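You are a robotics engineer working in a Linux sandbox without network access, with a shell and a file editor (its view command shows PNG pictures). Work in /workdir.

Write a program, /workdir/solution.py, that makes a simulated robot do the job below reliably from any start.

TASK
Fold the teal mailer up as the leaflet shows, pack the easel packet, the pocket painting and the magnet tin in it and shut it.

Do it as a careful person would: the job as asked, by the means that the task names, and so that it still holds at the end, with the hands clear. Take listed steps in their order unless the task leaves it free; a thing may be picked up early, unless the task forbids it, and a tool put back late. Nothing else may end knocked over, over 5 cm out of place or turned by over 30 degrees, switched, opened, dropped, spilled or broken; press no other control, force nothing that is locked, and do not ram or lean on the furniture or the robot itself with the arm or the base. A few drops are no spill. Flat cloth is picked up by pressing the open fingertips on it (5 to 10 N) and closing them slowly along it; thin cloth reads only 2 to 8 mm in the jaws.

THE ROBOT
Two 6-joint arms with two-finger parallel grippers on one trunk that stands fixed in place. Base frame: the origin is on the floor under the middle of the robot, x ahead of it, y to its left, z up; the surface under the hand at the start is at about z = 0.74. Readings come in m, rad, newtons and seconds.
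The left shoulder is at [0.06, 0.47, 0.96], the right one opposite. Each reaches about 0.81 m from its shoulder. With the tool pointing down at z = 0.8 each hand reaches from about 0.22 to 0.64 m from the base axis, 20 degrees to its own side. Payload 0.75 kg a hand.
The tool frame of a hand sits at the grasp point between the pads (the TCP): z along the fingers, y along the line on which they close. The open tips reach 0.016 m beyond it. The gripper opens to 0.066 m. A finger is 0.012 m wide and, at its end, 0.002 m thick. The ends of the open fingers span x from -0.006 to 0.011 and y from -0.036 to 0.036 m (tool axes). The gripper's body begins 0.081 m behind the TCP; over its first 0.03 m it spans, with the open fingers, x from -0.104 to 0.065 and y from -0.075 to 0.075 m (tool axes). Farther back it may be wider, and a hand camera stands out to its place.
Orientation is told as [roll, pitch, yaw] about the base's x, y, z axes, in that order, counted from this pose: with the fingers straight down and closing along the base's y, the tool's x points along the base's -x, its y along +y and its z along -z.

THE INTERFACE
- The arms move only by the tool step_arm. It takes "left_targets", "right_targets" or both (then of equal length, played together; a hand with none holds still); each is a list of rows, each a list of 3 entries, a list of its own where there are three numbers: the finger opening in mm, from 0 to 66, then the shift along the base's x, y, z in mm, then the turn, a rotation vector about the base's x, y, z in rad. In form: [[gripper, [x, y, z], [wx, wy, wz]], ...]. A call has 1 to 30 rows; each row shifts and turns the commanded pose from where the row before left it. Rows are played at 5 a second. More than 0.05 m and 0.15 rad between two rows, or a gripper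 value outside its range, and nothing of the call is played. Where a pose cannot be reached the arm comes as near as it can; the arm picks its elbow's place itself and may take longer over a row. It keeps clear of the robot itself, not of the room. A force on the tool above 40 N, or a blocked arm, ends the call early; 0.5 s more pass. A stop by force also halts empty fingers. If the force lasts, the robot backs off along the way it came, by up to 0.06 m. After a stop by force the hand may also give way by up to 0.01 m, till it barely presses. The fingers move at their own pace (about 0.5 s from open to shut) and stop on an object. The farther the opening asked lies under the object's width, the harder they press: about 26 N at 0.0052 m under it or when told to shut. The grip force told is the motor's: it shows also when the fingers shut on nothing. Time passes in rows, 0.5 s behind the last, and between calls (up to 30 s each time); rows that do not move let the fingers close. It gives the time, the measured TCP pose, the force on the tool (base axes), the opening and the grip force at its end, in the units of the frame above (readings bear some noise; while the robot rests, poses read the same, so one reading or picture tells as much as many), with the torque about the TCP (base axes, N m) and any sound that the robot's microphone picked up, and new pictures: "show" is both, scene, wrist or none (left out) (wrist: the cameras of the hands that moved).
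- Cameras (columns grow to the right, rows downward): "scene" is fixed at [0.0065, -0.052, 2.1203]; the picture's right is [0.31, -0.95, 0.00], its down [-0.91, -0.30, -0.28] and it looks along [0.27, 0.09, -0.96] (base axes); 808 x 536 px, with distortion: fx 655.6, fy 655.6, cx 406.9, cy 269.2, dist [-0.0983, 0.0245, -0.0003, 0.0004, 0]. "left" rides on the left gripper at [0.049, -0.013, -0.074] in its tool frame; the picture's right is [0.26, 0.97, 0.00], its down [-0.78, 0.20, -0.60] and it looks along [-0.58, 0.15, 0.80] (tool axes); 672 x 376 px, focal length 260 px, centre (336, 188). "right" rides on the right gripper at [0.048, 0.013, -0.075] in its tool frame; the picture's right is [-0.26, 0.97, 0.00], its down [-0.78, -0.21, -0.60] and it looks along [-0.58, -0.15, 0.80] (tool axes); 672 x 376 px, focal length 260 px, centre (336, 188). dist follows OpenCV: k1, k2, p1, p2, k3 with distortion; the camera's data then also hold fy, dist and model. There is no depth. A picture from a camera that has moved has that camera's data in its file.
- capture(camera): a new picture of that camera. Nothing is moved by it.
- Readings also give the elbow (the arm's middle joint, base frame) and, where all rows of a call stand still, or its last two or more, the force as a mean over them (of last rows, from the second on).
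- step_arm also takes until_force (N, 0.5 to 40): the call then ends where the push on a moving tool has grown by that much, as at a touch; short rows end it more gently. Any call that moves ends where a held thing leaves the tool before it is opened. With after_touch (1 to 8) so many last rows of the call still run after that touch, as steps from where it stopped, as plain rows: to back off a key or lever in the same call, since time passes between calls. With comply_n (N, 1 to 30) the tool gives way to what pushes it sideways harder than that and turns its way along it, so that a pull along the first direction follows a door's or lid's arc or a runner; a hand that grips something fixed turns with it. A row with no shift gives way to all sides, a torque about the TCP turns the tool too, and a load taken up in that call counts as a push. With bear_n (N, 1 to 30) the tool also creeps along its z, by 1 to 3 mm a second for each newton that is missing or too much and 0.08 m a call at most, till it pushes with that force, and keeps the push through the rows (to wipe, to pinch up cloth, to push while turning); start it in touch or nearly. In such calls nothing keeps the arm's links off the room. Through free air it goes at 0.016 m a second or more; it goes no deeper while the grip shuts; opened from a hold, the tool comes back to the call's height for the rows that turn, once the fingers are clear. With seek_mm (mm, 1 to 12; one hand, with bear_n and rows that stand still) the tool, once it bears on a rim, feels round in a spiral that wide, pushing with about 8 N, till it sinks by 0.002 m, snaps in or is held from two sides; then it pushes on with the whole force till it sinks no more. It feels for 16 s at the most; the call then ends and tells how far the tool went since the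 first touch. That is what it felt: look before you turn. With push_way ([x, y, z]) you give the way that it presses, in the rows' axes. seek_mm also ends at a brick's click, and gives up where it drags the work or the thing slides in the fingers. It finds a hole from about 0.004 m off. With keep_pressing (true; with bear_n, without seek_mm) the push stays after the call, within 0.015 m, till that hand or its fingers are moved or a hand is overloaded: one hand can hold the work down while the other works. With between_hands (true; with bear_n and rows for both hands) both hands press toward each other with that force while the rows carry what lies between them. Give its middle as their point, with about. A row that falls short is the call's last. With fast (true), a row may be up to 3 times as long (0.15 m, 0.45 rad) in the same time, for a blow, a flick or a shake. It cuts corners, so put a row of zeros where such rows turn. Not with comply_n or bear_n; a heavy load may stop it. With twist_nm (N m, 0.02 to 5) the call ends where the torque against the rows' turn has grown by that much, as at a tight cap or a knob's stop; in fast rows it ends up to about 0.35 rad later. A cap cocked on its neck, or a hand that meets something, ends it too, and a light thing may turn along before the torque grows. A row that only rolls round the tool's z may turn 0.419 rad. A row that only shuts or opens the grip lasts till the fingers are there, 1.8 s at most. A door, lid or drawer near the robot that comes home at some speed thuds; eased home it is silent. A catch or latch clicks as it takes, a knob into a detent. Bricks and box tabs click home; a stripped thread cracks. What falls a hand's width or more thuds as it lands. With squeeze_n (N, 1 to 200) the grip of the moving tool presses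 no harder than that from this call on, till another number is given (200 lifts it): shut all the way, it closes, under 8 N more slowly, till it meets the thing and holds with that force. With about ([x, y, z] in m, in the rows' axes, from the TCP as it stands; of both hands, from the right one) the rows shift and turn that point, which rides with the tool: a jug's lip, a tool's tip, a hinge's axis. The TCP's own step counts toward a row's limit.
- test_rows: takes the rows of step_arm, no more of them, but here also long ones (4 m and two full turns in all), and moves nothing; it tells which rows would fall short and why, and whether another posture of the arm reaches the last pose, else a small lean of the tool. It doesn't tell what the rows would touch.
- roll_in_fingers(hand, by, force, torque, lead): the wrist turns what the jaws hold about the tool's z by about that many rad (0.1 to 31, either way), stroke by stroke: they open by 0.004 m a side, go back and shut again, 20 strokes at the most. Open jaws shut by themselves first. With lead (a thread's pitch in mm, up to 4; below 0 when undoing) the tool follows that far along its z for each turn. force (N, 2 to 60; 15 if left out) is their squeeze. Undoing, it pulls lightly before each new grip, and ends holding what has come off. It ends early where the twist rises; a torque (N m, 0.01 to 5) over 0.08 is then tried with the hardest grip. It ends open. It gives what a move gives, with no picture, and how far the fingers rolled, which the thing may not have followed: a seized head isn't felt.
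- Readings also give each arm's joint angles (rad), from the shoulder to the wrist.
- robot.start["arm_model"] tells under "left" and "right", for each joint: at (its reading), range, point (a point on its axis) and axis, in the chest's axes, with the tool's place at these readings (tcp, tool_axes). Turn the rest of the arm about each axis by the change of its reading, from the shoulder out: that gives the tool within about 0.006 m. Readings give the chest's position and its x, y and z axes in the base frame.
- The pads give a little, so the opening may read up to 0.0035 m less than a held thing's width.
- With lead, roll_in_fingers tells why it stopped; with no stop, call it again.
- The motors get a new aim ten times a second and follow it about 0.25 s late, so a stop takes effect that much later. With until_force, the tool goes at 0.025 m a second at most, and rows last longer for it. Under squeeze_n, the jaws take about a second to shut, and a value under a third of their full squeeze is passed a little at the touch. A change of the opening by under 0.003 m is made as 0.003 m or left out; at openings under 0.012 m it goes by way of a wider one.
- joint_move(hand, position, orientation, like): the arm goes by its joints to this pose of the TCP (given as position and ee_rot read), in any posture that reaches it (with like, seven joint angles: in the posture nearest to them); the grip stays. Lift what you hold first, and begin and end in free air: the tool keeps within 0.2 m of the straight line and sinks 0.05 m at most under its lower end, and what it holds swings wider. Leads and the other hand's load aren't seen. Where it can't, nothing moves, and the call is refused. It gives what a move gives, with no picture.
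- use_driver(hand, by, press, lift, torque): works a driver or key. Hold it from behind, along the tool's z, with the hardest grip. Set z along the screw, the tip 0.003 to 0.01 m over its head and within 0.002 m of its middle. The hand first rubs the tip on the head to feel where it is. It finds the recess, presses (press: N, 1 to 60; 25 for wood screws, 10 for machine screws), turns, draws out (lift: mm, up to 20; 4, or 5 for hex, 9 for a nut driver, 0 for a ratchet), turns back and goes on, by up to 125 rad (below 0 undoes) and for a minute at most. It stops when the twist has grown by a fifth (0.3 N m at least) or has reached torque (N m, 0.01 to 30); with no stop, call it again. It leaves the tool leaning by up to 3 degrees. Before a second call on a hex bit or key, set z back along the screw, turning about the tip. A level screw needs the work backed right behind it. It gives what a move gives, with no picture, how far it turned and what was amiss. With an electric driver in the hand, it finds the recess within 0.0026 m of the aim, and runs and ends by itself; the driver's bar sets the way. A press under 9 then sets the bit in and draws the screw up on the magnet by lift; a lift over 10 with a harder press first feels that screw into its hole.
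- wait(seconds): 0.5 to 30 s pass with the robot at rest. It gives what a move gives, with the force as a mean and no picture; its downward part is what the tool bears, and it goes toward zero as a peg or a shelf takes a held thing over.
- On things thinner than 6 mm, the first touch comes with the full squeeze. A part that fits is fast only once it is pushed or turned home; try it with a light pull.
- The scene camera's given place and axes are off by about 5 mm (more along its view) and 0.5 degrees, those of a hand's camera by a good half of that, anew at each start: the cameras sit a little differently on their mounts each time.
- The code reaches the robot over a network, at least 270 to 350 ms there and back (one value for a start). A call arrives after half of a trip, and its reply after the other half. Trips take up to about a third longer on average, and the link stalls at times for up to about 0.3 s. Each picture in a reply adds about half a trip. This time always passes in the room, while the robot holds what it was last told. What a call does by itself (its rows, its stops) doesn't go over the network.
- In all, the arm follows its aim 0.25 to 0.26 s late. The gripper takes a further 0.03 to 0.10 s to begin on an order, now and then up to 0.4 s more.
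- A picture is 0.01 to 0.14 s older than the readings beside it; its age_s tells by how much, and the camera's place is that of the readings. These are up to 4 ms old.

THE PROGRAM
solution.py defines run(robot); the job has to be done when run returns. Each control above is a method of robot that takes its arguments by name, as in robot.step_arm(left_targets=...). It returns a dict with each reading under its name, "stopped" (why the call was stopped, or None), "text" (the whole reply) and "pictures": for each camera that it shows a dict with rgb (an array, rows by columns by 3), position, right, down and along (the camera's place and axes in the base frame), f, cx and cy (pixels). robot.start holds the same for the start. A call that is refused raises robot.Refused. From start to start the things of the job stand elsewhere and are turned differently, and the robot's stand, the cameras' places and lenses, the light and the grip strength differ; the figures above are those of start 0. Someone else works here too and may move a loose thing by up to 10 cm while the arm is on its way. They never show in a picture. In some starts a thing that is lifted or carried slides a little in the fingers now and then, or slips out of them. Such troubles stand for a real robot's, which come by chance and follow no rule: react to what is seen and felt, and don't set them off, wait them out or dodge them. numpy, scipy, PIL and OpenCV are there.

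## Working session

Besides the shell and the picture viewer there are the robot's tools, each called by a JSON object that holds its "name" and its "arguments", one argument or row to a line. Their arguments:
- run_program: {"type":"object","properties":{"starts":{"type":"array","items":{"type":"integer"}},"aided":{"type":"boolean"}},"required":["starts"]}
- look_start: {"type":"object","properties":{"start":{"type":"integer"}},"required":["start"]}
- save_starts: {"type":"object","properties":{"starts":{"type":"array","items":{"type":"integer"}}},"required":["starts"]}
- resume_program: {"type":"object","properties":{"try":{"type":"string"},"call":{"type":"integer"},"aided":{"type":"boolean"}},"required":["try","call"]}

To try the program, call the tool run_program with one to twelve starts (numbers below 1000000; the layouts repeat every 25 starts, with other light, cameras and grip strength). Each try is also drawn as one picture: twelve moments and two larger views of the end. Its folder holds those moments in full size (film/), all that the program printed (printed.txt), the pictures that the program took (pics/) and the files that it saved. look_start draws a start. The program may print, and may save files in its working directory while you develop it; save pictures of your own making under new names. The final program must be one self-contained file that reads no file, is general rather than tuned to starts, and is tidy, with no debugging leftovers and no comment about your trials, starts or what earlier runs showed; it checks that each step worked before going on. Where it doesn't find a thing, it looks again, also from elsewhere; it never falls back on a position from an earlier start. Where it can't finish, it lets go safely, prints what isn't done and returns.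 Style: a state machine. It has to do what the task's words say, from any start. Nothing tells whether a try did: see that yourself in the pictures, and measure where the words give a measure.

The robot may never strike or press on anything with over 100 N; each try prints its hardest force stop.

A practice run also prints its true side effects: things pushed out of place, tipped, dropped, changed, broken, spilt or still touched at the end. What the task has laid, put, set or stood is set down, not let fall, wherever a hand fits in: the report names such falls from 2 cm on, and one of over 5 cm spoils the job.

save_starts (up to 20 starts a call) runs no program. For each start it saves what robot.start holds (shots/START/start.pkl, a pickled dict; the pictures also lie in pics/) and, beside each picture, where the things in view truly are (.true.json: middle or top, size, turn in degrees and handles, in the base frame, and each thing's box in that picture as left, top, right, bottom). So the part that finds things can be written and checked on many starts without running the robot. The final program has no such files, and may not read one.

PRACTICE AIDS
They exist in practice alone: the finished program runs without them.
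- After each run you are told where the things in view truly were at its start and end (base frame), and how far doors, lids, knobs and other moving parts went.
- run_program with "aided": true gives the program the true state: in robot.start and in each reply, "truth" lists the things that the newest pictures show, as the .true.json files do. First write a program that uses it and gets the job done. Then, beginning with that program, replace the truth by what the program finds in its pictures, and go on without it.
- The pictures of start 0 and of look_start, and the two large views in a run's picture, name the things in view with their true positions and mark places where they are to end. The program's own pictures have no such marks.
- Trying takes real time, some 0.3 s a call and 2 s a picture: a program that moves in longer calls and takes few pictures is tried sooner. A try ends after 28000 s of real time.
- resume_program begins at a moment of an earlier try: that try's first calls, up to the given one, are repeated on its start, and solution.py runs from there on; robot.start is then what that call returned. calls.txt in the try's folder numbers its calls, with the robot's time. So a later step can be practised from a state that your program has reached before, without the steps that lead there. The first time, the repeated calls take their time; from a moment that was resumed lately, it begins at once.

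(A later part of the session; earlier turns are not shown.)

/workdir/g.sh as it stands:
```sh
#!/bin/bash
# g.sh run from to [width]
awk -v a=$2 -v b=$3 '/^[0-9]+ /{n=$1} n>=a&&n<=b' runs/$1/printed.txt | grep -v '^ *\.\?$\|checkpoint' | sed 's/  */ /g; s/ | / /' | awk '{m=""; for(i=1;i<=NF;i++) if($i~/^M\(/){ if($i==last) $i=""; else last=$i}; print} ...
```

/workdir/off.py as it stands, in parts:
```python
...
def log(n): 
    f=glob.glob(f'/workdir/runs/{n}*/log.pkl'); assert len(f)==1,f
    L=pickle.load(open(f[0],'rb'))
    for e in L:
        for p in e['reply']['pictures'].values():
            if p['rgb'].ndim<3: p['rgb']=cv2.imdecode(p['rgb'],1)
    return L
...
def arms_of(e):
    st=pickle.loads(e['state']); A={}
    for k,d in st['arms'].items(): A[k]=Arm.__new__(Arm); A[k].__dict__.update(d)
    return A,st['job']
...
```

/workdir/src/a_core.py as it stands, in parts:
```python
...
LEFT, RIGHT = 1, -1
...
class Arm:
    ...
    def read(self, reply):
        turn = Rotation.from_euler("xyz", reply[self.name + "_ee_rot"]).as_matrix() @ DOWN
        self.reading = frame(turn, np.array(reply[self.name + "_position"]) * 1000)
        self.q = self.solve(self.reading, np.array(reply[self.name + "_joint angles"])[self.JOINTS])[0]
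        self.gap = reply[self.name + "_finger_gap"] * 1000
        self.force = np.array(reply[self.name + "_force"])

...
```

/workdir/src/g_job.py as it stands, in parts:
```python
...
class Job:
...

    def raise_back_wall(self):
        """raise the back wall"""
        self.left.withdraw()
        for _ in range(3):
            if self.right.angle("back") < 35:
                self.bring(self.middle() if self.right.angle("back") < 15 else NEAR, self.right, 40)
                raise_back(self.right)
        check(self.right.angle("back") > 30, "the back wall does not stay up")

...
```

View /workdir/v/a.png

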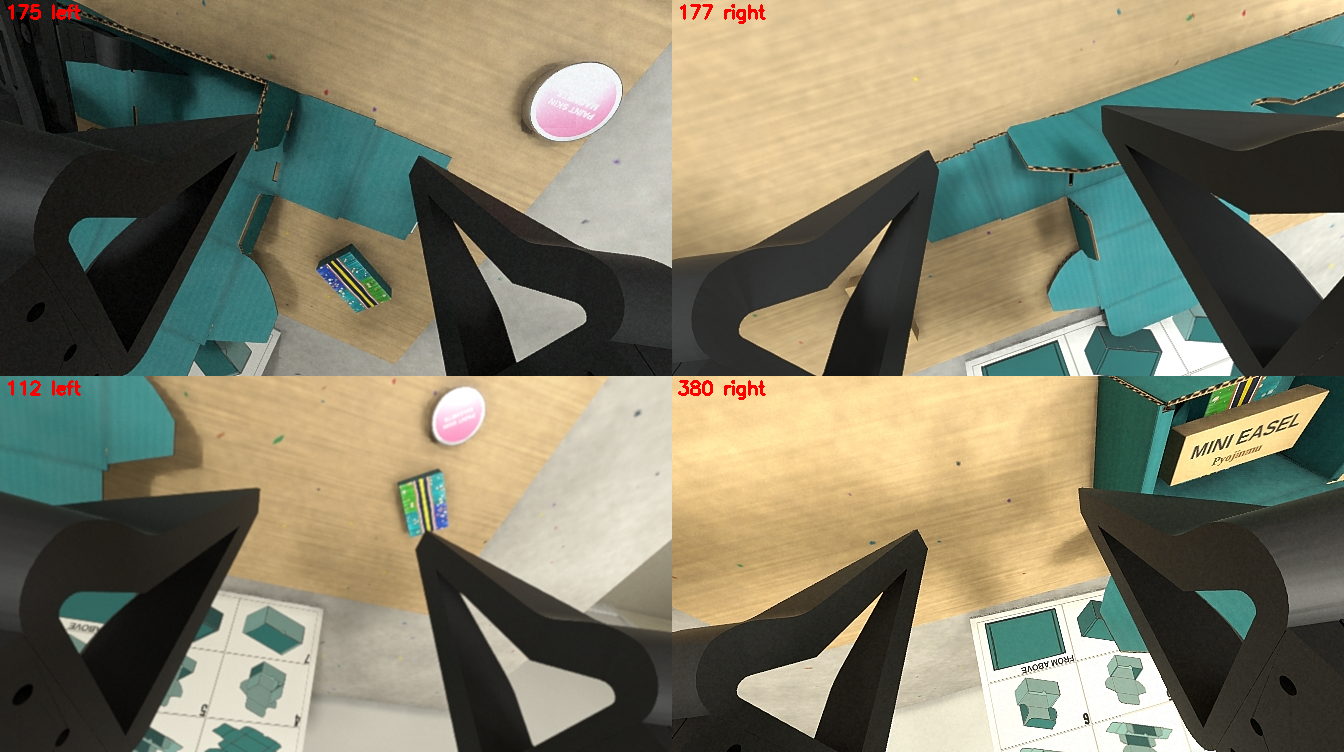

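```bash
cd /workdir && for s in 1 5 8 12 20 22; do echo $s; grep -B1 ' raise_back r' runs/050_start$s/printed.txt | grep -v '^--' | sed 's/ e(.* g/ g/; s/raise_back//' | paste - - | cut -c1-150; done; ./g.sh 050_start5 340 355; grep -h "see.*[LR]W=\|W=1[0-9][0-9]" runs/050_start5/printed.txt | cut -c1-110;  grep -A3 "^293 \|^294 " runs/050_start22/calls.txt | head -3; python - <<'E'
exec(open('off.py').read())
for e in log('050_start22'):
    if 'right_targets' in e['args'] and 255<e['n']<297:
        a=arms_of(e)[0][RIGHT]; print(e['n'],len(e['args']['right_targets']),a.aimed,np.degrees(a.q-a.aimed).round(1),[l for l in e['reply']['text'].split('\n') if not l.startswith(('left','right','chest','pict'))])
E
```

```text
1
82  r(79,-84,31) g2.0 | M(352,-1)y0  	83  r(50,-87,39) g2.0 | M(332,-2)y-1 TILT1 B=15  
90  r(79,-83,30) g2.0 | M(331,3)y1  	91  r(51,-87,39) g2.0 | M(317,1)y-1 B=24  
98  r(77,-83,30) g2.0 | M(313,4)y1 TILT7  	99  r(49,-87,38) g2.0 | M(314,2)y0 B=48  
127  r(64,-82,37) g2.0 | M(364,-7)y1  	128  r(29,-87,28) g2.0 | M(369,-10)y-2 B=82  
5
97  r(79,-85,30) g2.0 | M(342,4)y1  	98  r(51,-88,40) g2.0 | M(341,4)y0 B=40  
105  r(78,-85,31) g2.0 | M(337,2)y2 TILT16  	106  r(48,-87,39) g2.0 | M(339,2)y1 B=52  
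113  r(62,-85,38) g2.0 | M(335,2)y2  	114  r(28,-87,26) g2.0 | M(339,1)y1 B=85  
8
72  r(78,-84,31) g1.8 | M(292,0)y0  	73  r(47,-85,40) g1.8 | M(294,-1)y0 B=51  
89  r(62,-83,38) g1.8 | M(357,-10)y1  	90  r(26,-86,27) g1.8 | M(360,-12)y-1 RBe=89 B=84  
12
111  r(78,-85,30) g1.9 | M(344,-1)y1  	112  r(51,-87,39) g1.9 | M(332,-1)y-1 B=26  
119  r(79,-85,31) g1.9 | M(329,-3)y1 TILT9  	120  r(48,-86,40) g1.9 | M(330,-4)y0 B=50  
127  r(65,-84,36) g1.9 | M(326,-4)y1  	128  r(28,-85,27) g1.9 | M(327,-4)y0 B=84  
20
105  r(77,-84,30) g1.9 | M(299,-6)y-1  	106  r(48,-87,38) g2.2 | M(278,-7)y-2 TILT1 B=16  
113  r(77,-83,30) g1.9 | M(280,-6)y0 TILT2  	114  r(47,-87,39) g2.2 | M(275,-7)y-1 B=38  
121  r(73,-85,31) g1.9 | M(270,-9)y1 TILT7  	122  r(42,-87,36) g1.9 | M(271,-11)y0 TILT1 B=57  
155  r(59,-84,37) g1.9 | M(362,-11)y1  	156  r(25,-88,23) g1.9 | M(365,-14)y-1 RBe=88 B=87  
22
82  r(78,-84,29) g1.8 | M(342,1)y0  	83  r(49,-86,39) g1.8 | M(345,0)y-1 B=50  
90  r(64,-83,38) g1.8 | M(343,3)y0  	91  r(28,-84,27) g1.8 | M(346,2)y-1 B=84  
340 l(73,103,100) e(0,-3,1) F(-6,2,2) g0.0 M(374,-2)y6 
341 l(49,59,99) e(15,9,0) F(-1,8,3) g0.0 M(365,0)y11 TILT1 LW=26 Lid=9 
342 M(365,-1)y11 TILT1 
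343 l(31,99,100) e(2,0,0) F(-4,2,2) g0.0 M(360,1)y13 LW=12 
344 l(-9,176,137) e(1,1,2) F(4,-1,-1) g65.5 M(364,1)y11 Lid=0 
 see (366,-2)y11 Lid=2 LW=65[12] RT=90[85] RI=90[96] 
345 l(-11,175,137) e(-1,0,2) F(4,-2,-2) g65.5 
 see (366,-2)y11 Lid=2 LW=65[12] RT=90[85] RI=90[96] 
346 l(40,108,98) e(5,3,-1) F(-5,6,2) g0.0 M(369,1)y8 TILT2 LW=22 
347 l(32,46,96) e(-5,-1,-3) F(-6,4,2) g0.0 M(374,-1)y5 TILT1 LW=116 
348 M(375,-1)y5 TILT1 
349 l(29,98,99) e(1,-1,0) F(-3,2,1) g0.0  TILT1 LW=66
350 l(-10,175,137) e(0,0,2) F(4,-1,-1) g66.0  Lid=-2
 see (379,-5)y6 Lid=-1 LW=65 RT=90[85] RI=90[96] 
351 - l(-49,190,120) e(1,0,0) F(-2,4,-1) g66.0 
352 leave_wall r(-8,-85,52) e(2,1,-3) F(-1,-2,1) g8.7 M(375,-2)y5 
353 r(-8,-85,52) e(2,0,-3) F(-1,-3,1) g35.7 
354 r(-44,-87,83) e(2,-2,-1) F(3,4,-4) g35.7 
355 r(-48,-192,121) e(2,-2,1) F(-1,0,-3) g65.7 
Trouble in the step 'fold the lid's wings and tuck flap': a wing does not stay in.
   see (366,-2)y11 Lid=2 LW=65[12] RT=90[85] RI=90[96] 
   see (366,-2)y11 Lid=2 LW=65[12] RT=90[85] RI=90[96] 
347  l(32,46,96) e(-5,-1,-3) F(-6,4,2) g0.0 | M(374,-1)y5 TILT1 LW=116  
   see (379,-5)y6 Lid=-1 LW=65 RT=90[85] RI=90[96] 
   see (377,-5)y5 Lid=-3 T=0 LW=67 RW=-0 RT=90[85] RI=90[95] 
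370  l(35,50,98) e(-1,0,-2) F(-4,3,2) g0.0 | M(375,-1)y5 LW=153  
   see (379,-3)y6 Lid=-2 LW=92 RT=90[85] RI=90[95] 
   see (369,-12)y1 Lid=2 LT=90[93] RW=14 
400  r(39,-52,95) e(1,-4,-4) F(-6,-5,1) g0.0 | M(374,-6)y4 TILT1 RW=134  
   see (378,-9)y4 Lid=-2 LT=90[93] RW=76 
   see (378,-7)y5 Lid=-2 T=60 LW=90 RW=78 RT=90[85] RI=90[95] 
423  r(35,-52,98) e(-1,-2,-2) F(-6,-5,2) g0.0 | M(377,-8)y5 RW=149  
   see (380,-11)y5 Lid=-2 RW=95[88] 
293 744.7 s step_arm
294 746.2 s step_arm
295 748.2 s step_arm
256 1 [ 0.84  0.07  2.15 -0.09  0.62  0.87] [ 0.2 -1.2 -1.3 -1.   1.3  1.4] ['time: 644.2']
257 4 [ 0.66 -0.23  2.05  0.01  1.32  0.68] [-0.1 -0.8 -2.3 -0.4  1.1  0.1] ['time: 646.4']
258 5 [ 0.83  0.08  2.13 -0.08  0.62  0.85] [-0.4 -1.  -1.2 -0.6  1.5  0.4] ['time: 653.1']
267 1 [ 0.83  0.08  2.13 -0.08  0.62  0.85] [-0.2 -0.7 -0.9 -0.8  1.2  0.7] ['time: 676.0']
275 1 [ 0.82  0.08  2.14 -0.08  0.62  0.85] [-0.1 -0.6 -0.9 -0.6  1.3  0.6] ['time: 697.0']
284 1 [ 0.82  0.08  2.14 -0.08  0.62  0.85] [-0.3 -0.8 -1.  -0.9  1.3  0.9] ['time: 719.8']
293 14 [ 0.27  0.22  2.1   0.01  0.83 -1.32] [-0.2 -0.2 -2.5  1.6  3.  -1. ] ['time: 744.7']
294 2 [ 0.27  0.33  2.13  0.01  0.68 -1.33] [-0.5 -0.7 -1.9  1.7  3.3 -1.4] ['time: 746.2']
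295 4 [ 0.27  0.4   2.13  0.01  0.61 -1.33] [-0.5 -0.8 -1.6  2.   3.2 -1.9] ['time: 748.2']
```

```bash
cd /workdir && ls && wc -l src/* && cat src/a_core.py
```

```text
D.pkl
LY.pkl
V.pkl
build.py
crops.pkl
d.sh
dev.py
df.sh
dry.py
e.py
ed.py
fit0.py
fit1.py
fit2.py
fit3.py
fit4.py
g.sh
gen.py
kin.py
lib0.py
lib1.py
mont.py
off.py
old_job.py
ov.py
p.sh
pics
poses.txt
pv.py
runs
s.sh
sel.py
shots
solution.py
src
start0
t.py
t10.py
t2.py
t3.py
t4.py
t5.py
t6.py
t6e.py
t7.py
t8.py
t9.py
v
  282 src/a_core.py
   68 src/b_mailer.py
  347 src/c_vision.py
  121 src/c_wares.py
  208 src/d_hand.py
  234 src/e_steps.py
   66 src/f_lid.py
  139 src/f_pack.py
  329 src/g_job.py
 1794 total
"""Fold the teal mailer, pack three things into it and shut it.

Lengths are in mm, crease and tool angles in degrees, joint angles in rad.
The mailer's frame has its origin on the board under the middle of the floor
panel, x towards the lid, y to the left and z up.
"""
from collections import namedtuple
from contextlib import suppress

import cv2
import numpy as np
from scipy.optimize import least_squares, minimize
from scipy.spatial.transform import Rotation

LEFT, RIGHT = 1, -1
NAME = {LEFT: "left", RIGHT: "right"}


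class Trouble(Exception):
    """A step did not work out."""


class Slip(Trouble):
    """What the jaws held has left them."""


def check(condition, complaint):
    if not condition:
        raise Trouble(complaint)


# ---------------------------------------------------------------- geometry

def skew(v):
    return np.array([[0.0, -v[2], v[1]], [v[2], 0.0, -v[0]], [-v[1], v[0], 0.0]])


def spin(vector):
    """The rotation matrix of a rotation vector."""
    return cv2.Rodrigues(np.asarray(vector, float))[0]


def spin_of(matrix):
    """The rotation vector of a rotation matrix."""
    return Rotation.from_matrix(matrix).as_rotvec()


def rx(angle):
    return spin([np.radians(angle), 0, 0])


def ry(angle):
    return spin([0, np.radians(angle), 0])


def rz(angle):
    return spin([0, 0, np.radians(angle)])


def sin(angle):
    return np.sin(np.radians(angle))


def cos(angle):
    return np.cos(np.radians(angle))


def unit(v):
    return v / (np.linalg.norm(v, axis=-1, keepdims=True) + 1e-12)


def frame(rotation=np.eye(3), origin=(0, 0, 0)):
    pose = np.eye(4)
    pose[:3, :3], pose[:3, 3] = rotation, origin
    return pose


def inverse(pose):
    return frame(pose[:3, :3].T, -pose[:3, :3].T @ pose[:3, 3])


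def carry(pose, points):
    return np.asarray(points, float) @ pose[:3, :3].T + pose[:3, 3]


def nudge(six):
    """A small motion: three shifts in mm and a rotation vector in degrees."""
    return frame(spin(np.radians(six[3:])), six[:3])


def nudge_of(pose):
    return np.r_[pose[:3, 3], np.degrees(spin_of(pose[:3, :3]))]


def yaw_of(pose):
    return np.degrees(np.arctan2(pose[1, 0], pose[0, 0]))


DOWN = np.diag([-1.0, 1.0, -1.0])


def tool(yaw=0.0, out=0.0, back=0.0):
    """The right tool pointing down, turned by yaw, then leaning out and away from the robot."""
    return ry(back) @ rx(out) @ rz(yaw) @ DOWN


# -------------------------------------------------------------------- arms

TIP = (3.0, 0.0, 16.0)
OPEN = 66.0

# A place for the tool's point `at`, the tool's turn, the finger gap and the force to exert.
Way = namedtuple("Way", "place turn gap at force", defaults=(None, None, TIP, (0, 0, 0)))


class Arm:
    """Kinematics of one arm, with its calibration and the state of its command."""

    JOINTS = [0, 1, 3, 4, 5, 6]
    PLAY = np.radians([0.2, 0.78, 0.6, 0.24, 0.2, 0.38])
    SAG = np.radians([0.0, 0.15, 0.17, 1.3, 0.4, 0.0])
    STIFFNESS = np.array([66.0, 300.0, 250.0, 40.0, 75.0, 14.0])

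    def __init__(self, side, start):
        self.side, self.name = side, NAME[side]
        model = start["arm_model"][self.name]
        chest = np.array(start["chest position"]) * 1000
        self.axes = unit(np.array(model["axis"])[self.JOINTS])
        self.points = np.array(model["point"])[self.JOINTS] * 1000 + chest
        self.zero = np.array(model["at"])[self.JOINTS]
        self.range = np.array(model["range"])[self.JOINTS]
        self.end = frame(spin(spin_of(np.array(model["tool_axes"]).T)), np.array(model["tcp"]) * 1000 + chest)
        self.errors = np.zeros(18)
        self.read(start)
        self.aimed = self.q.copy()
        self.command = self.chain(self.q - self.sag(self.q))[0]
        self.slack = np.zeros(6)
        self.load = np.zeros(3)
        self.gap_aimed = OPEN

    def read(self, reply):
        turn = Rotation.from_euler("xyz", reply[self.name + "_ee_rot"]).as_matrix() @ DOWN
        self.reading = frame(turn, np.array(reply[self.name + "_position"]) * 1000)
        self.q = self.solve(self.reading, np.array(reply[self.name + "_joint angles"])[self.JOINTS])[0]
        self.gap = reply[self.name + "_finger_gap"] * 1000
        self.force = np.array(reply[self.name + "_force"])

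    def chain(self, q):
        """The tool's pose as the motors tell it, and a point and the axis of each joint."""
        turn, shift, points, axes = np.eye(3), np.zeros(3), [], []
        for point, axis, angle in zip(self.points, self.axes, q - self.zero):
            points.append(turn @ point + shift)
            axes.append(turn @ axis)
            turn = turn @ spin(axis * angle)
            shift = points[-1] - turn @ point
        return frame(turn, shift) @ self.end, np.array(points), np.array(axes)

    def solve(self, pose, q):
        """The joint angles near q for a pose, and by how much they miss it."""
        for _ in range(25):
            now, points, axes = self.chain(q)
            miss = np.r_[pose[:3, 3] - now[:3, 3], 200 * spin_of(pose[:3, :3] @ now[:3, :3].T)]
            if np.linalg.norm(miss) < 0.02:
                break
            jac = np.r_[np.cross(axes, now[:3, 3] - points).T, 200 * axes.T]
            step = np.linalg.solve(jac.T @ jac + 9 * np.eye(6), jac.T @ miss)
            q = q + step * min(1.0, 0.4 / (abs(step).max() + 1e-9))
        return q, np.linalg.norm(miss)

    def sag(self, q):
        """How far the links' weight pulls each joint off its command."""
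        pose, p, axes = self.chain(q)
        masses = [(1, 0.79, 0.3 * p[1] + 0.7 * p[2]), (2, 0.32, (p[2] + p[3]) / 2), (3, 0.41, (p[3] + p[4]) / 2),
                  (4, 0.115, (p[4] + p[5]) / 2), (5, 0.59, carry(pose, (-24, 0, -91)))]
        torque = np.zeros(6)
        for last, mass, centre in masses:
            lever = (centre - p[:last + 1]) * mass * 0.00981
            torque[:last + 1] += axes[:last + 1, 1] * lever[:, 0] - axes[:last + 1, 0] * lever[:, 1]
        return torque * self.SAG

    def stand(self, errors):
        foot = frame(origin=self.points[1])
        return foot @ nudge(errors[6:12]) @ inverse(foot)

    def true_pose(self, q=None, errors=None):
        errors = self.errors if errors is None else errors
        return self.stand(errors) @ self.chain((self.q if q is None else q) + np.radians(errors[:6]))[0]

    def joints_for(self, pose, q):
        q, miss = self.solve(inverse(self.stand(self.errors)) @ pose, q + np.radians(self.errors[:6]))
        q = q - np.radians(self.errors[:6])
        if miss > 0.5 or q[2] < 0.42 or (q < self.range[:, 0] + 0.03).any() or (q > self.range[:, 1] - 0.03).any():
            raise Trouble(f"a pose is out of the {self.name} arm's reach")
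        return q

    def posture(self, pose):
        """The joint angles for a pose with the tool roughly down, or None."""
        reach = pose[:3, 3] - self.points[1]
        heading = np.arctan2(reach[1], reach[0])
        roll = (heading - np.arctan2(-pose[1, 0], -pose[0, 0]) + np.pi) % (2 * np.pi) - np.pi
        try:
            return self.joints_for(pose, np.array([-self.side * heading, 0.3, 1.5, 0.0, 1.3, -self.side * roll]))
        except Trouble:
            return None

    def course(self, ways, speed):
        """Cut ways into steps: (joint angles, finger gap, force, the point that exerts it)."""
        steps, q, gap, load = [], self.aimed, self.gap_aimed, self.load
        pose = self.true_pose(q)
        for way in ways:
            at, turn = np.array(way.at, float), pose[:3, :3]
            begin = carry(pose, at)
            shift = np.zeros(3) if way.place is None else way.place - begin
            swing = np.zeros(3) if way.turn is None else spin_of(way.turn @ turn.T)
            gap = gap if way.gap is None else way.gap
            count = int(max(np.linalg.norm(shift) / speed, np.linalg.norm(swing) / 0.115)) + 1
            for part in np.arange(1, count + 1) / count:
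                now = spin(swing * part) @ turn
                pose = frame(now, begin + shift * part - now @ at)
                q = self.joints_for(pose, q)
                steps.append((q, gap, load + (way.force - load) * part, at))
            load = np.array(way.force, float)
        return steps

    def row(self, q, gap, load, at):
        """The row for one step, led ahead of the joints' friction, sag and give."""
        self.slack = np.clip(self.slack + (q - self.aimed) / 0.001, -1, 1)
        pose, points, axes = self.chain(q)
        give = np.cross(axes, carry(pose, at) - points) @ load / 1000 / self.STIFFNESS
        command = self.chain(q - self.sag(q) + self.slack * self.PLAY + give)[0]
        shift = command[:3, 3] - self.command[:3, 3]
        swing = spin_of(command[:3, :3] @ self.command[:3, :3].T)
        shift *= min(1.0, 49.5 / (np.linalg.norm(shift) + 1e-9))
        swing *= min(1.0, 0.149 / (np.linalg.norm(swing) + 1e-9))
        self.command = frame(spin(swing) @ self.command[:3, :3], self.command[:3, 3] + shift)
        self.aimed, self.gap_aimed, self.load = q, gap, load
        return [float(gap), shift.tolist(), swing.tolist()]


class Rig:
    """Both arms, moved along ways that are given in the base frame."""

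    def __init__(self, robot):
        self.robot, self.reply, self.clicks = robot, robot.start, 0
        self.arms = {side: Arm(side, robot.start) for side in NAME}

    def call(self, control, **arguments):
        try:
            self.reply = getattr(self.robot, control)(**arguments)
        except self.robot.Refused as refusal:
            raise Trouble(f"{control} was refused: {refusal}")
        for arm in self.arms.values():
            arm.read(self.reply)
        self.clicks += sum(line.count("click") for line in self.reply["text"].splitlines() if line.startswith("heard"))
        return self.reply

    def jump(self, side, pose):
        """Go to a pose by the joints; after this the commanded pose is known exactly."""
        arm = self.arms[side]
        arm.aimed = arm.q
        q = arm.course([Way(pose[:3, 3], pose[:3, :3], at=(0, 0, 0))], 40)[-1][0]
        command = arm.chain(q - arm.sag(q))[0]
        arm.command, arm.aimed, arm.slack, arm.load = command, q, np.zeros(6), np.zeros(3)
        self.call("joint_move", hand=arm.name, position=(command[:3, 3] / 1000).tolist(),
                  orientation=Rotation.from_matrix(command[:3, :3] @ DOWN).as_euler("xyz").tolist(),
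                  like=np.insert(q, 2, 0.0).tolist())

    def move(self, ways, speed=32.0, show="none", **options):
        """Play the ways of one hand or of both, given as {side: [Way, ...]}."""
        courses = {side: self.arms[side].course(ways[side], speed) for side in ways}
        length = max(map(len, courses.values()))
        for first in range(0, length, 30):
            span = range(first, min(first + 30, length))
            rows = {NAME[side] + "_targets": [self.arms[side].row(*steps[min(i, len(steps) - 1)]) for i in span]
                    for side, steps in courses.items()}
            reply = self.call("step_arm", show=show if span.stop == length else "none", **rows, **options)
            if reply["stopped"] or "out of reach" in reply["text"]:
                for side in ways:
                    self.jump(side, self.arms[side].true_pose())
                reason = reply["stopped"] or "out of reach"
                raise (Slip if "left the tool" in reason else Trouble)(f"a move ended early: {reason}")
        return reply
```

```bash
cd /workdir && cat src/b_mailer.py src/d_hand.py
```

```text
# ------------------------------------------------------------------ mailer

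BOARD_Z = 748.8
BOARD_SIZE = np.array([450.0, 820.0])
CARD = 2.9

Panel = namedtuple("Panel", "parent pivot axis outline")


def mirrored(half):
    """A whole outline from its left half, anticlockwise."""
    half = np.array(half, float)
    return np.r_[half, half[::-1] * [1, -1]]


def cut_panels():
    """The panels of the flat blank, each after the one that it hangs on."""
    panels = {
        "floor": Panel(None, (0, 0), (0, 1), mirrored([(54, 88.2), (-54, 88.2)])),
        "front": Panel("floor", (-54, 0), (0, 1), mirrored([(-54, 85), (-123, 85), (-123, 11.2), (-115, 8), (-112, 2)])),
        "back": Panel("floor", (54, 0), (0, -1), mirrored([(123, 85), (54, 85)])),
        "lid": Panel("back", (123, 0), (0, -1), mirrored([(228, 77), (123, 77)])),
        "flap": Panel("lid", (228, 0), (0, -1),
                      mirrored([(291.1, 52.3), (287.7, 63.2), (278.4, 70.8), (268.4, 72.6), (228, 72.5)])),
    }
    ear = np.array([(121.2, 85), (119.4, 110.6), (105.2, 135.2), (61, 135.2), (57.2, 131.5), (57.2, 85)])
    wing = [(222, 77), (200.4, 137.4), (170.3, 137.4), (150.3, 121.8), (136.9, 106.9), (129.8, 94.5), (124.9, 77)]
    inner = [(51.3, 164.2), (48.4, 231.8), (38, 231.8), (37, 234.8), (18, 234.8), (17, 231.8)]
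    inner += [(-x, y) for x, y in inner[::-1]]
    for side, name in NAME.items():
        for part, parent, pivot, outline in (
                ("front ear", "front", 85, ear[::-1] * [-1, 1]),
                ("back ear", "back", 85, ear),
                ("wing", "lid", 77, wing),
                ("outer", "floor", 88.2, [(55.5, 88.2), (55.5, 157.3), (-55.5, 157.3), (-55.5, 88.2)]),
                ("top", name + " outer", 157.3, [(51.5, 157.3), (51.3, 164.2), (-51.3, 164.2), (-51.5, 157.3)]),
                ("inner", name + " top", 164.2, inner)):
            outline = (np.array(outline, float) * [1, side])[::side]
            panels[f"{name} {part}"] = Panel(parent, (0, pivot * side), (side, 0), outline)
    return panels


PANELS = cut_panels()
BLANK = mirrored([
    (291.1, 52.3), (287.7, 63.2), (278.4, 70.8), (268.4, 72.6), (228, 72.5), (228, 77), (222, 77.3), (200.4, 137.4),
    (170.3, 137.4), (150.3, 121.8), (136.9, 106.9), (129.8, 94.5), (124.9, 77.3), (123, 77), (123, 85), (121.1, 85.1),
    (119.4, 110.6), (105.2, 135.2), (61, 135.2), (55.5, 131.5), (55.5, 160), (51.5, 160), (48.4, 231.8), (38, 231.8),
    (37, 234.8), (18, 234.8), (17, 231.8), (-17, 231.8), (-18, 234.8), (-37, 234.8), (-38, 231.8), (-48.4, 231.8),
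    (-51.5, 160), (-55.5, 160), (-55.5, 131.5), (-61, 135.2), (-105.2, 135.2), (-119.4, 110.6), (-121.1, 85.1),
    (-123, 85), (-123, 11.2), (-115, 8), (-112, 2)])


def panel_poses(pose, angles):
    """Where the flat blank's coordinates of each panel lie when the creases have these angles."""
    poses = {"floor": pose}
    for name, panel in PANELS.items():
        if panel.parent:
            pivot = np.array([*panel.pivot, CARD / 2])
            turn = spin(np.array([*panel.axis, 0]) * np.radians(angles[name]))
            poses[name] = poses[panel.parent] @ frame(turn, pivot - turn @ pivot)
    return poses


def panel_distance(points, panel):
    """How near the nearest of some points, given in the flat blank's coordinates, comes to a panel's bounds."""
    return np.linalg.norm(points - np.clip(points, [*panel.outline.min(0), 0], [*panel.outline.max(0), CARD]), axis=1).min()


# ------------------------------------------------------------------- hands

MIRROR = np.diag([1.0, -1.0, 1.0])
TCP = (0.0, 0.0, 0.0)
UP = np.array([0.0, 0.0, 1.0])
READY = Way((-70, -150, 135), tool(0, 15, 8), OPEN)
BESIDE = Way((-50, -190, 120), tool(0, 10, -15), OPEN)
BODY = np.concatenate([np.stack(np.meshgrid(*[np.linspace(a, b, (b - a) // 14 + 2) for a, b in box]), -1).reshape(-1, 3) for box in (
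    ((-15, 15), (-48, 48), (-30, -10)), ((-28, 28), (-58, 58), (-72, -30)), ((-28, 28), (-75, 75), (-98, -72)),
    ((-115, -60), (-24, 24), (-138, -92)), ((40, 65), (-31, 31), (-95, -70)))])


def placed(way, side, pose=np.eye(4)):
    """A way that is written for the right hand in some frame, for either hand in the base frame."""
    mirror = MIRROR if side == LEFT else np.eye(3)
    turn = pose[:3, :3] @ mirror
    return Way(None if way.place is None else turn @ way.place + pose[:3, 3],
               None if way.turn is None else turn @ way.turn @ mirror, way.gap, mirror @ way.at, turn @ way.force)


def moved(way, shift):
    return way._replace(place=np.add(way.place, shift))


def offset(pose, other):
    """How far two poses lie apart, in mm; a degree counts as 2.5 mm."""
    return np.linalg.norm(nudge_of(inverse(pose) @ other) * np.repeat([1, 2.5], 3))


def span(first, last, step=9.0):
    return np.linspace(first, last, int(abs(last - first) / step) + 2)


class Mailer:
    """What is known of the mailer: its pose, its crease angles and which of them can no longer move."""

    def __init__(self):
        self.pose = None
        self.angles = dict.fromkeys(CREASES, 0.0)
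        self.locked = set()

    def lock(self, creases):
        self.locked.update(creases)
        self.angles.update(dict.fromkeys(creases, 89.7))

    def update(self, views, guesses):
        """Fit the state to views and tell how far the mailer has moved; guesses hold (angle, doubt) for some creases."""
        def misfit(state):
            return np.mean([sight.misfit(stacked(*state)) for sight in sights])

        sights, before = [Sight(view) for view in views], self.pose
        expected = {**self.angles, **{crease: angle for crease, (angle, _) in guesses.items()}}
        doubts = {"pose": 4.0, **dict.fromkeys(CREASES, 2.0), **dict.fromkeys(self.locked, 0.01),
                  **{crease: doubt for crease, (_, doubt) in guesses.items()}}
        state = track(sights, before, expected, doubts)
        if misfit(state) > 0.22:
            doubts.update(dict.fromkeys(guesses, 30.0))
            trials = [track(sights, pose, angles, doubts) for angles in (expected, self.angles)
                      for pose in (before, search_mailer(sights, before, angles))]
            state = max(trials + [state], key=lambda trial: sum(sight.score(stacked(*trial)) for sight in sights))
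            check(misfit(state) < 0.35, "the mailer does not look as expected")
        self.pose, self.angles = state
        return offset(before, self.pose)


class Hand:
    """One hand at work on the mailer. All ways are written for the right hand; the left one mirrors them."""

    def __init__(self, rig, mailer, side):
        self.rig, self.mailer, self.side, self.arm = rig, mailer, side, rig.arms[side]

    @property
    def other(self):
        return Hand(self.rig, self.mailer, -self.side)

    def part(self, name):
        return name if name in PANELS else f"{NAME[self.side]} {name.replace('_', ' ')}"

    def angle(self, name):
        return self.mailer.angles[self.part(name)]

    def on(self, name, point, **changed):
        """Where a point of the flat blank lies on its panel, with some crease angles changed."""
        angles = {**self.mailer.angles, **{self.part(key): angle for key, angle in changed.items()}}
        flip = np.array([1, -self.side, 1])
        return carry(panel_poses(np.eye(4), angles)[self.part(name)], flip * point) * flip

    def where(self, at=TIP):
        flip = np.array([1, -self.side, 1])
        return carry(inverse(self.mailer.pose) @ self.arm.true_pose(), flip * at) * flip

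    def turn(self, q=None):
        flip = np.diag([1, -self.side, 1])
        return flip @ (inverse(self.mailer.pose) @ self.arm.true_pose(q))[:3, :3] @ flip

    def squeeze(self, *ways):
        """Shut the jaws along ways; card that gives way in them must not count as lost."""
        try:
            self.go(*ways, speed=1.5)
        except Slip:
            self.go(ways[-1])

    def local(self, pose):
        """The place and the yaw of a pose in the base frame, as the right hand would see them in the mailer's frame."""
        pose = inverse(self.mailer.pose) @ pose
        return pose[:3, 3] * [1, -self.side, 1], -self.side * yaw_of(pose)

    def go(self, *ways, **options):
        return self.rig.move({self.side: [placed(way, self.side, self.mailer.pose) for way in ways]}, **options)

    def posture(self, way):
        way = placed(way, self.side, self.mailer.pose)
        return self.arm.posture(frame(way.turn, way.place - way.turn @ way.at))

    def via(self, way):
        """Ways that lead to a way through the middle of the wrist's range where the tool has far to turn."""
        q = self.posture(way)
        if q is None or abs(q[5] - self.arm.q[5]) < 2.0:
            return [way]
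        return [Way((self.where(way.at) + way.place) / 2, self.turn((q + self.arm.q) / 2), way.gap, way.at), way]

    def ease(self, way):
        """How far the arm keeps from its limits at a way, in rad; below zero where it cannot get there."""
        q = self.posture(way)
        return -1.0 if q is None else min(q[2] - 0.45, q[4] - 0.25, 3.0 - abs(q[5]))

    def room(self, way):
        """How far the hand's body keeps from the mailer at a way."""
        way = placed(way, self.side)
        return min(panel_distance(carry(inverse(pose), (BODY - way.at) @ way.turn.T + way.place), PANELS[name])
                   for name, pose in panel_poses(np.eye(4), self.mailer.angles).items())

    def pause(self, seconds):
        self.rig.call("wait", seconds=seconds)

    def view(self):
        if self.arm.name not in self.rig.reply["pictures"]:
            self.go(Way(None, force=self.arm.load), show="wrist")
        return View(self.rig.reply["pictures"][self.arm.name], self.arm)

    def look(self, *ways, **guesses):
        """Go along ways and update the mailer's state from there; guesses hold (angle, doubt) for creases that moved."""
        self.go(*ways, show="wrist")
        shift = self.mailer.update([self.view()], {self.part(name): guess for name, guess in guesses.items()})
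        check(shift < 35, "the mailer has moved")

    def hold(self, x, y, turn, gap, force=15.0):
        """Press the card onto the board with both fingertips."""
        way = Way((x, y, CARD), turn, gap)
        self.go(*self.via(moved(way, max(20, self.where()[2] - 30) * UP)), moved(way, 20 * UP))
        self.go(way, way._replace(force=-force / 2 * UP), way._replace(force=-force * UP), speed=8)
        check(self.where()[2] < 12, "the fingers did not get down to the card")

    def drag(self, way, goal):
        """Slide the mailer, which the jaws grip at a way, to a pose."""
        try:
            self.rig.move({self.side: [placed(way, self.side, goal)]}, speed=8)
        finally:
            grip = placed(way, self.side)
            pose = self.arm.true_pose() @ inverse(frame(grip.turn, grip.place - grip.turn @ grip.at))
            self.mailer.pose = frame(rz(yaw_of(pose)), (*pose[:2, 3], BOARD_Z))

    def rise(self, height=110.0):
        x, y, z = self.where()
        self.go(Way((x, y, max(z, height))), speed=20)

    def unpinch(self, gap=30.0):
        self.go(Way(None))
        self.go(Way(None, gap=gap))
        self.go(Way(self.where() - 50 * self.turn()[:, 2]), speed=15)

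    def back_off(self):
        """Leave whatever the hand is at: a carried thing is lowered first, and the fingers go out along their length."""
        carrying = self.arm.gap_aimed == 0 and self.arm.gap > 25
        if carrying:
            with suppress(Trouble):
                self.go(Way((*self.where()[:2], 3)), speed=5, until_force=10)
        gap = min(OPEN, self.arm.gap + 25) if self.arm.gap > self.arm.gap_aimed + 0.7 else None
        self.go(Way(None))
        self.go(Way(None, gap=gap), squeeze_n=200)
        if abs(self.where()[1]) < 140 or self.where()[2] < 85:
            self.go(Way(self.where() - 60 * self.turn()[:, 2]), speed=15)
        self.rise(125)

    def withdraw(self):
        self.rise()
        self.look(READY)

    def lift_edge(self, name, edge, turn, last):
        """Raise a flat panel a little by pressing one fingertip against its edge, and let go of it."""
        edge, axis = np.array([*edge, 1.0]), np.array([*PANELS[name if name in PANELS else "right " + name.replace("_", " ")].axis, 0])
        inward, corner = np.cross(axis, UP), (3, -15, 16)
        way = Way(self.on(name, edge, **{name: 0}), turn, 30, corner)
        self.go(moved(way, 30 * UP - 8 * inward), moved(way, 15 * UP - 8 * inward))
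        self.go(moved(way, -8 * inward), moved(way, -8 * inward)._replace(force=-3 * UP), speed=6)
        check(self.where(corner)[2] < 8, "the finger did not get down to the board")
        self.go(*[way._replace(force=push * inward - 3 * UP) for push in (2, 5, 8)], way._replace(force=8 * inward), speed=3)
        shift = inward * np.clip((self.where(corner) - way.place) @ inward, -3, 3)
        arc = []
        for angle in span(0, last, 2.5):
            tilt = spin(axis * np.radians(np.interp(angle, [10, last], [0, last - 30])))
            arc.append(Way(self.on(name, edge, **{name: angle}) + shift, tilt @ turn, 30, corner,
                           8 * spin(axis * np.radians(angle)) @ inward))
        self.go(*arc, speed=6)
        self.pause(1)
        self.go(Way(arc[-1].place - 22 * inward, turn, 30, corner), speed=8)
```

```bash
cd /workdir && cat src/e_steps.py
```

```text
# ----------------------------------------------------------------- folding

SIDE = ("outer", "top", "inner", "front_ear", "back_ear")
ON_WALL = Way((-6, -85, 55), tool(0, 0, -50), 0)
BY_EAR = Way((55, -165, 95), tool(0, 15), OPEN)


def hold_in_line(hand):
    """Hold the flat back wall down, in line with the other hand's push on its ear."""
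    spots = [(-50, tool(90, 30)), (-62, tool(90, 35)), (-74, tool(90, 38))]
    if hand.angle("back_ear") > 30:
        spots = [(-18, tool(-90, 17))]
    y, turn = max(spots, key=lambda spot: min(0.2, hand.ease(Way((88, spot[0], 40), spot[1]))))
    hand.hold(88, y, turn, 50, 16)


def lift_back_ear(hand):
    hand.look(BY_EAR)
    hand.lift_edge("back_ear", (85, -135.2), tool(0, 12), 44)
    hand.look(BY_EAR, back_ear=(15, 10))
    check(hand.angle("back_ear") > 8, "a back ear did not lift")


def fold_back_ear(hand, last):
    def way(angle):
        turn = tool(0, np.interp(angle, [60, 150], [40, 32]))
        return Way(hand.on("back_ear", (85, -123, 0), back_ear=angle), turn, 40, (3, -20, 16))

    first = max(4, hand.angle("back_ear") - 20)
    hand.go(moved(way(first), (0, -28, 35)), moved(way(first), (0, -23, 0)), speed=15)
    hand.go(*map(way, span(first, last)), speed=7)
    hand.pause(3)
    hand.go(*map(way, span(last, 60, 18)), moved(way(60), (0, -25, 45)))
    hand.look(BY_EAR, back_ear=(90, 15))


def pinch_ear(hand, lean, ear=90.0, point=(78, -119)):
    """Pinch the standing back ear; gives the way that holds it at any angle of the back wall."""
    def grip(wall, gap=0.0, rise=0.0):
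        turn = ry(-wall) @ rx(90 - ear) @ tool(0, 0, lean + first - rise / 6)
        place = hand.on("back_ear", (*point, CARD / 2), back_ear=ear, back=wall)
        return Way(place - rise * turn[:, 2], turn, gap, (3, 0, 11))

    first = hand.angle("back")
    hand.look(grip(first, 50, 60), back=(first, 4))
    first = hand.angle("back")
    hand.go(grip(first, 50), speed=15)
    hand.go(grip(first))
    check(0.7 < hand.arm.gap < 6, "the back ear is not in the jaws")
    return grip


def slide_by_ear(hand, goal):
    grip, wall = pinch_ear(hand, -5), hand.angle("back")
    hand.drag(grip(wall), goal)
    hand.go(grip(wall, 50))
    hand.look(grip(wall, 50, 60), back=(wall, 4))


def raise_back(hand):
    first = hand.angle("back")
    lean = min(15, 5 + first / 2, 42 - first)
    last = min(88, first + lean + 47)
    grip, rest = pinch_ear(hand, lean), 0.6 * (last - 20)
    hand.go(*map(grip, span(hand.angle("back"), last, 5)), speed=7)
    hand.pause(3)
    hand.go(*map(grip, span(last, rest)), speed=10)
    hand.go(grip(rest, 50))
    hand.look(grip(rest, 50, 60), Way((60, -130, 110), tool(0, 20, -10)), back=(rest, 8), lid=(0, 4))


def behind_front(hand, angle, push=0.0):
    """The way on which a finger drives the front wall: against its edge at first, later behind it."""
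    depth = np.interp(angle, [50, 75], [0, 14])
    place = hand.on("front", (depth - 123, -42, 0), front=angle)
    turn = tool(-90, np.interp(angle, [40, 90], [0, 25]), np.interp(angle, [45, 120], [-14, -8]))
    return Way(place, turn, 30, (3, depth / 10 - 16.4, 2 + depth), push * np.array([cos(angle), 0, -sin(angle)]))


def lift_front(hand):
    hand.look(READY)
    hand.go(Way((-120, -70, 70), tool(-70, 5, -5), 30))
    hand.lift_edge("front", (-123, -42), tool(-90, 0, -12), 44)
    hand.look(Way((-125, -60, 70), tool(-80, 5, -5), OPEN), front=(15, 10))
    check(hand.angle("front") > 6, "the front wall did not lift")


def raise_front(hand):
    first = hand.angle("front")
    start = moved(behind_front(hand, first), (-8, 0, 0))
    hand.go(moved(start, (0, 0, 25)), start, speed=15)
    hand.go(*[behind_front(hand, angle, np.interp(angle, [40, 60], [3, 0])) for angle in span(first, 100, 5)], speed=8)
    hand.pause(1)
    hand.look(behind_front(hand, 80), behind_front(hand, 60), Way((-105, -45, 45)), Way((-95, -70, 110), tool(-30, 10, 5), OPEN), front=(45, 20))
    check(hand.angle("front") > 32, "the front wall did not rise")


def crease_front(hand, last=148):
    first = hand.angle("front") - 10
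    start = behind_front(hand, first)
    hand.go(moved(start, (0, 0, 35)), start)
    hand.go(*[behind_front(hand, angle) for angle in span(first, last)], speed=10)
    hand.pause(7)
    hand.go(*[behind_front(hand, angle) for angle in span(last, 70, 18)], Way((-70, -60, 105)))
    hand.look(READY, front=(85, 15), front_ear=(-15, 10), **{hand.other.part("front ear"): (-15, 10)})


def fold_front_ear(hand, last=168):
    def way(angle):
        turn = tool(0, np.interp(angle, [20, 70, 120], [0, 22, 30]), np.interp(angle, [20, 70, 120], [-25, 0, 11]))
        return Way(hand.on("front_ear", (-65, -125, -3.5), front_ear=angle, front=84), turn, 0)

    first = hand.angle("front_ear")
    start = way(first - 30)
    hand.go(moved(start, start.turn[:, 2] * -85), start)
    hand.go(*map(way, span(first - 10, last)), speed=7)
    hand.pause(3)
    hand.go(*map(way, span(last, 60, 18)), Way((-20, -140, 100), tool(0, 15, 10)))
    hand.look(READY, front=(80, 6), front_ear=(95, 30))


def right_front(hand):
    def way(angle):
        return Way(hand.on("front", (-108, -62, -4.5), front=angle), tool(0, 12, -25), 0)

    first = hand.angle("front") - 14
    hand.go(moved(way(first), (-20, 0, 45)), way(first))
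    hand.go(*map(way, span(first, 94)), speed=6)
    hand.pause(1.5)
    hand.go(way(75), moved(way(75), (-20, 0, 45)))
    hand.look(READY, front=(87, 6))


def lift_side(hand):
    hand.look(Way((-20, -215, 90), tool(0, 12), OPEN))
    hand.lift_edge("inner", (0, -231.8), tool(0, 12), 54)
    hand.look(Way((-20, -225, 90), tool(0, 20), OPEN), inner=(15, 10))
    check(hand.angle("inner") > 7, "a side wall did not lift")


def raise_side(hand):
    def way(outer, inner):
        place = hand.on("inner", (0, -200, 0), outer=outer, inner=inner)
        return Way(place, tool(0, np.interp(outer, [10, 70], [40, 32])), 50, (3, -25, 16))

    bent = hand.angle("inner") + 12
    hand.go(moved(way(0, 0), (0, -60, 45)), moved(way(0, 0), (0, -38, 6)), speed=20)
    hand.go(way(0, 8), *[way(outer, bent) for outer in span(0, 90)], speed=10)
    hand.pause(3)
    hand.go(*[way(outer, bent - 12) for outer in span(80, 25, 20)], Way((-10, -215, 110)))
    hand.look(Way((-50, -215, 150), tool(0, 20, 5), OPEN), outer=(40, 20), inner=(bent - 12, 6))
    check(hand.angle("outer") > 25, "a side wall did not rise")


def hold_back(hand):
    grip = pinch_ear(hand, 46 - hand.angle("back"), 80, (109, -107))
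    hand.go(*map(grip, span(hand.angle("back"), 90, 5)), grip(90)._replace(force=-10 * UP), speed=7)
    hand.mailer.angles.update({"back": 90, hand.part("back ear"): 80})


def right_back_ear(hand, last=106):
    def way(angle):
        return Way(hand.on("back_ear", (95, -122, -4.5), back_ear=angle), tool(-30, 10, -25), 0)

    first = hand.angle("back_ear") - 20
    hand.go(moved(way(first), (-20, -25, 35)), way(first))
    hand.go(*map(way, span(first, last)), speed=6)
    hand.pause(1)
    hand.go(moved(way(60), (-20, -25, 35)), speed=15)
    hand.look(BESIDE, back_ear=(90, 8))


def astride(z, gap, out=0.0):
    """The way that has one finger on the outside of the side wall and the other inside the mailer."""
    return Way((-10, -89, z), tool(180, out, -8), gap, (3, max(gap, 9) / 2, 16))


def roll_side(hand):
    gap, bent = 20.0, hand.angle("inner") + 8

    def way(outer, top=0.0):
        height = np.interp(outer + bent, [88, 100], [58, 0])
        place = hand.on("inner", (-10, -173.5 - height, 0), outer=outer, top=top, inner=bent)
        thickness = np.interp(height, [0, 45, 58], [1.5, 19.5, 23])
        return Way(place, tool(180, np.interp(top, [40, 90], [17, 12]), -8), gap, (3, -gap / 2 - thickness, 16 - 0.93 * height))

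    first = min(hand.angle("outer"), 88 - bent)
    hand.go(Way((-20, -215, 150), tool(90, 15), gap), moved(way(first), (0, -25, 70)), moved(way(first), (0, -25, 0)))
    hand.go(*map(way, span(first, 91, 5)), speed=10)
    hand.go(*[way(91, top) for top in span(15, 90, 16)], speed=3)
    hand.go(astride(55, 22, 8), astride(45, 26, 8), astride(30, 34, 8), astride(16, 38, 8), speed=4)


def set_tabs(hand):
    """Pinch the double wall shut at its foot and wipe it down, till its tabs click into their slots."""
    for force in (14, 17, 20):
        hand.squeeze(*[astride(17, gap, gap / 5) for gap in (33, 28, 23, 18, 13, 0)])
        hand.go(*[astride(17, 0)] * 3, squeeze_n=force - 5)
        hand.go(astride(8, 0)._replace(force=-force * UP), speed=1.5)
        hand.go(astride(8, 0))
        hand.go(Way(None, gap=38), squeeze_n=200)
        if hand.rig.clicks >= 2:
            break
        hand.go(astride(17, 38, 6), speed=4)
    hand.rise(95)


def press_ridge(hand):
    way = Way((-5, -83, 72), tool(90, 5, -22), 0)
    hand.look(Way((-25, -100, 100), tool(150, 10, -20), OPEN), **dict.fromkeys(SIDE, (90, 2)))
    check(hand.angle("outer") > 80, "a side wall has sprung open")
    hand.go(moved(way, (-5, 0, 15)))
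    hand.go(way, speed=4)
    for force in (8, 16, 26):
        hand.go(way._replace(force=-force * UP))
    hand.go(way, moved(way, (-8, 0, 25)), speed=10)
    check(hand.rig.clicks, "the tabs of a side wall did not click")
    hand.mailer.lock([hand.part(name) for name in SIDE])


def hold_wall(hand, force=8.0):
    way = ON_WALL._replace(gap=40)
    hand.look(moved(way, way.turn[:, 2] * -55))
    hand.go(way, speed=15)
    hand.go(ON_WALL)
    check(5 < hand.arm.gap < 13, "the side wall is not in the jaws")
    hand.go(ON_WALL._replace(force=-force * UP))


def leave_wall(hand):
    hand.unpinch(36)
    hand.go(BESIDE)
```

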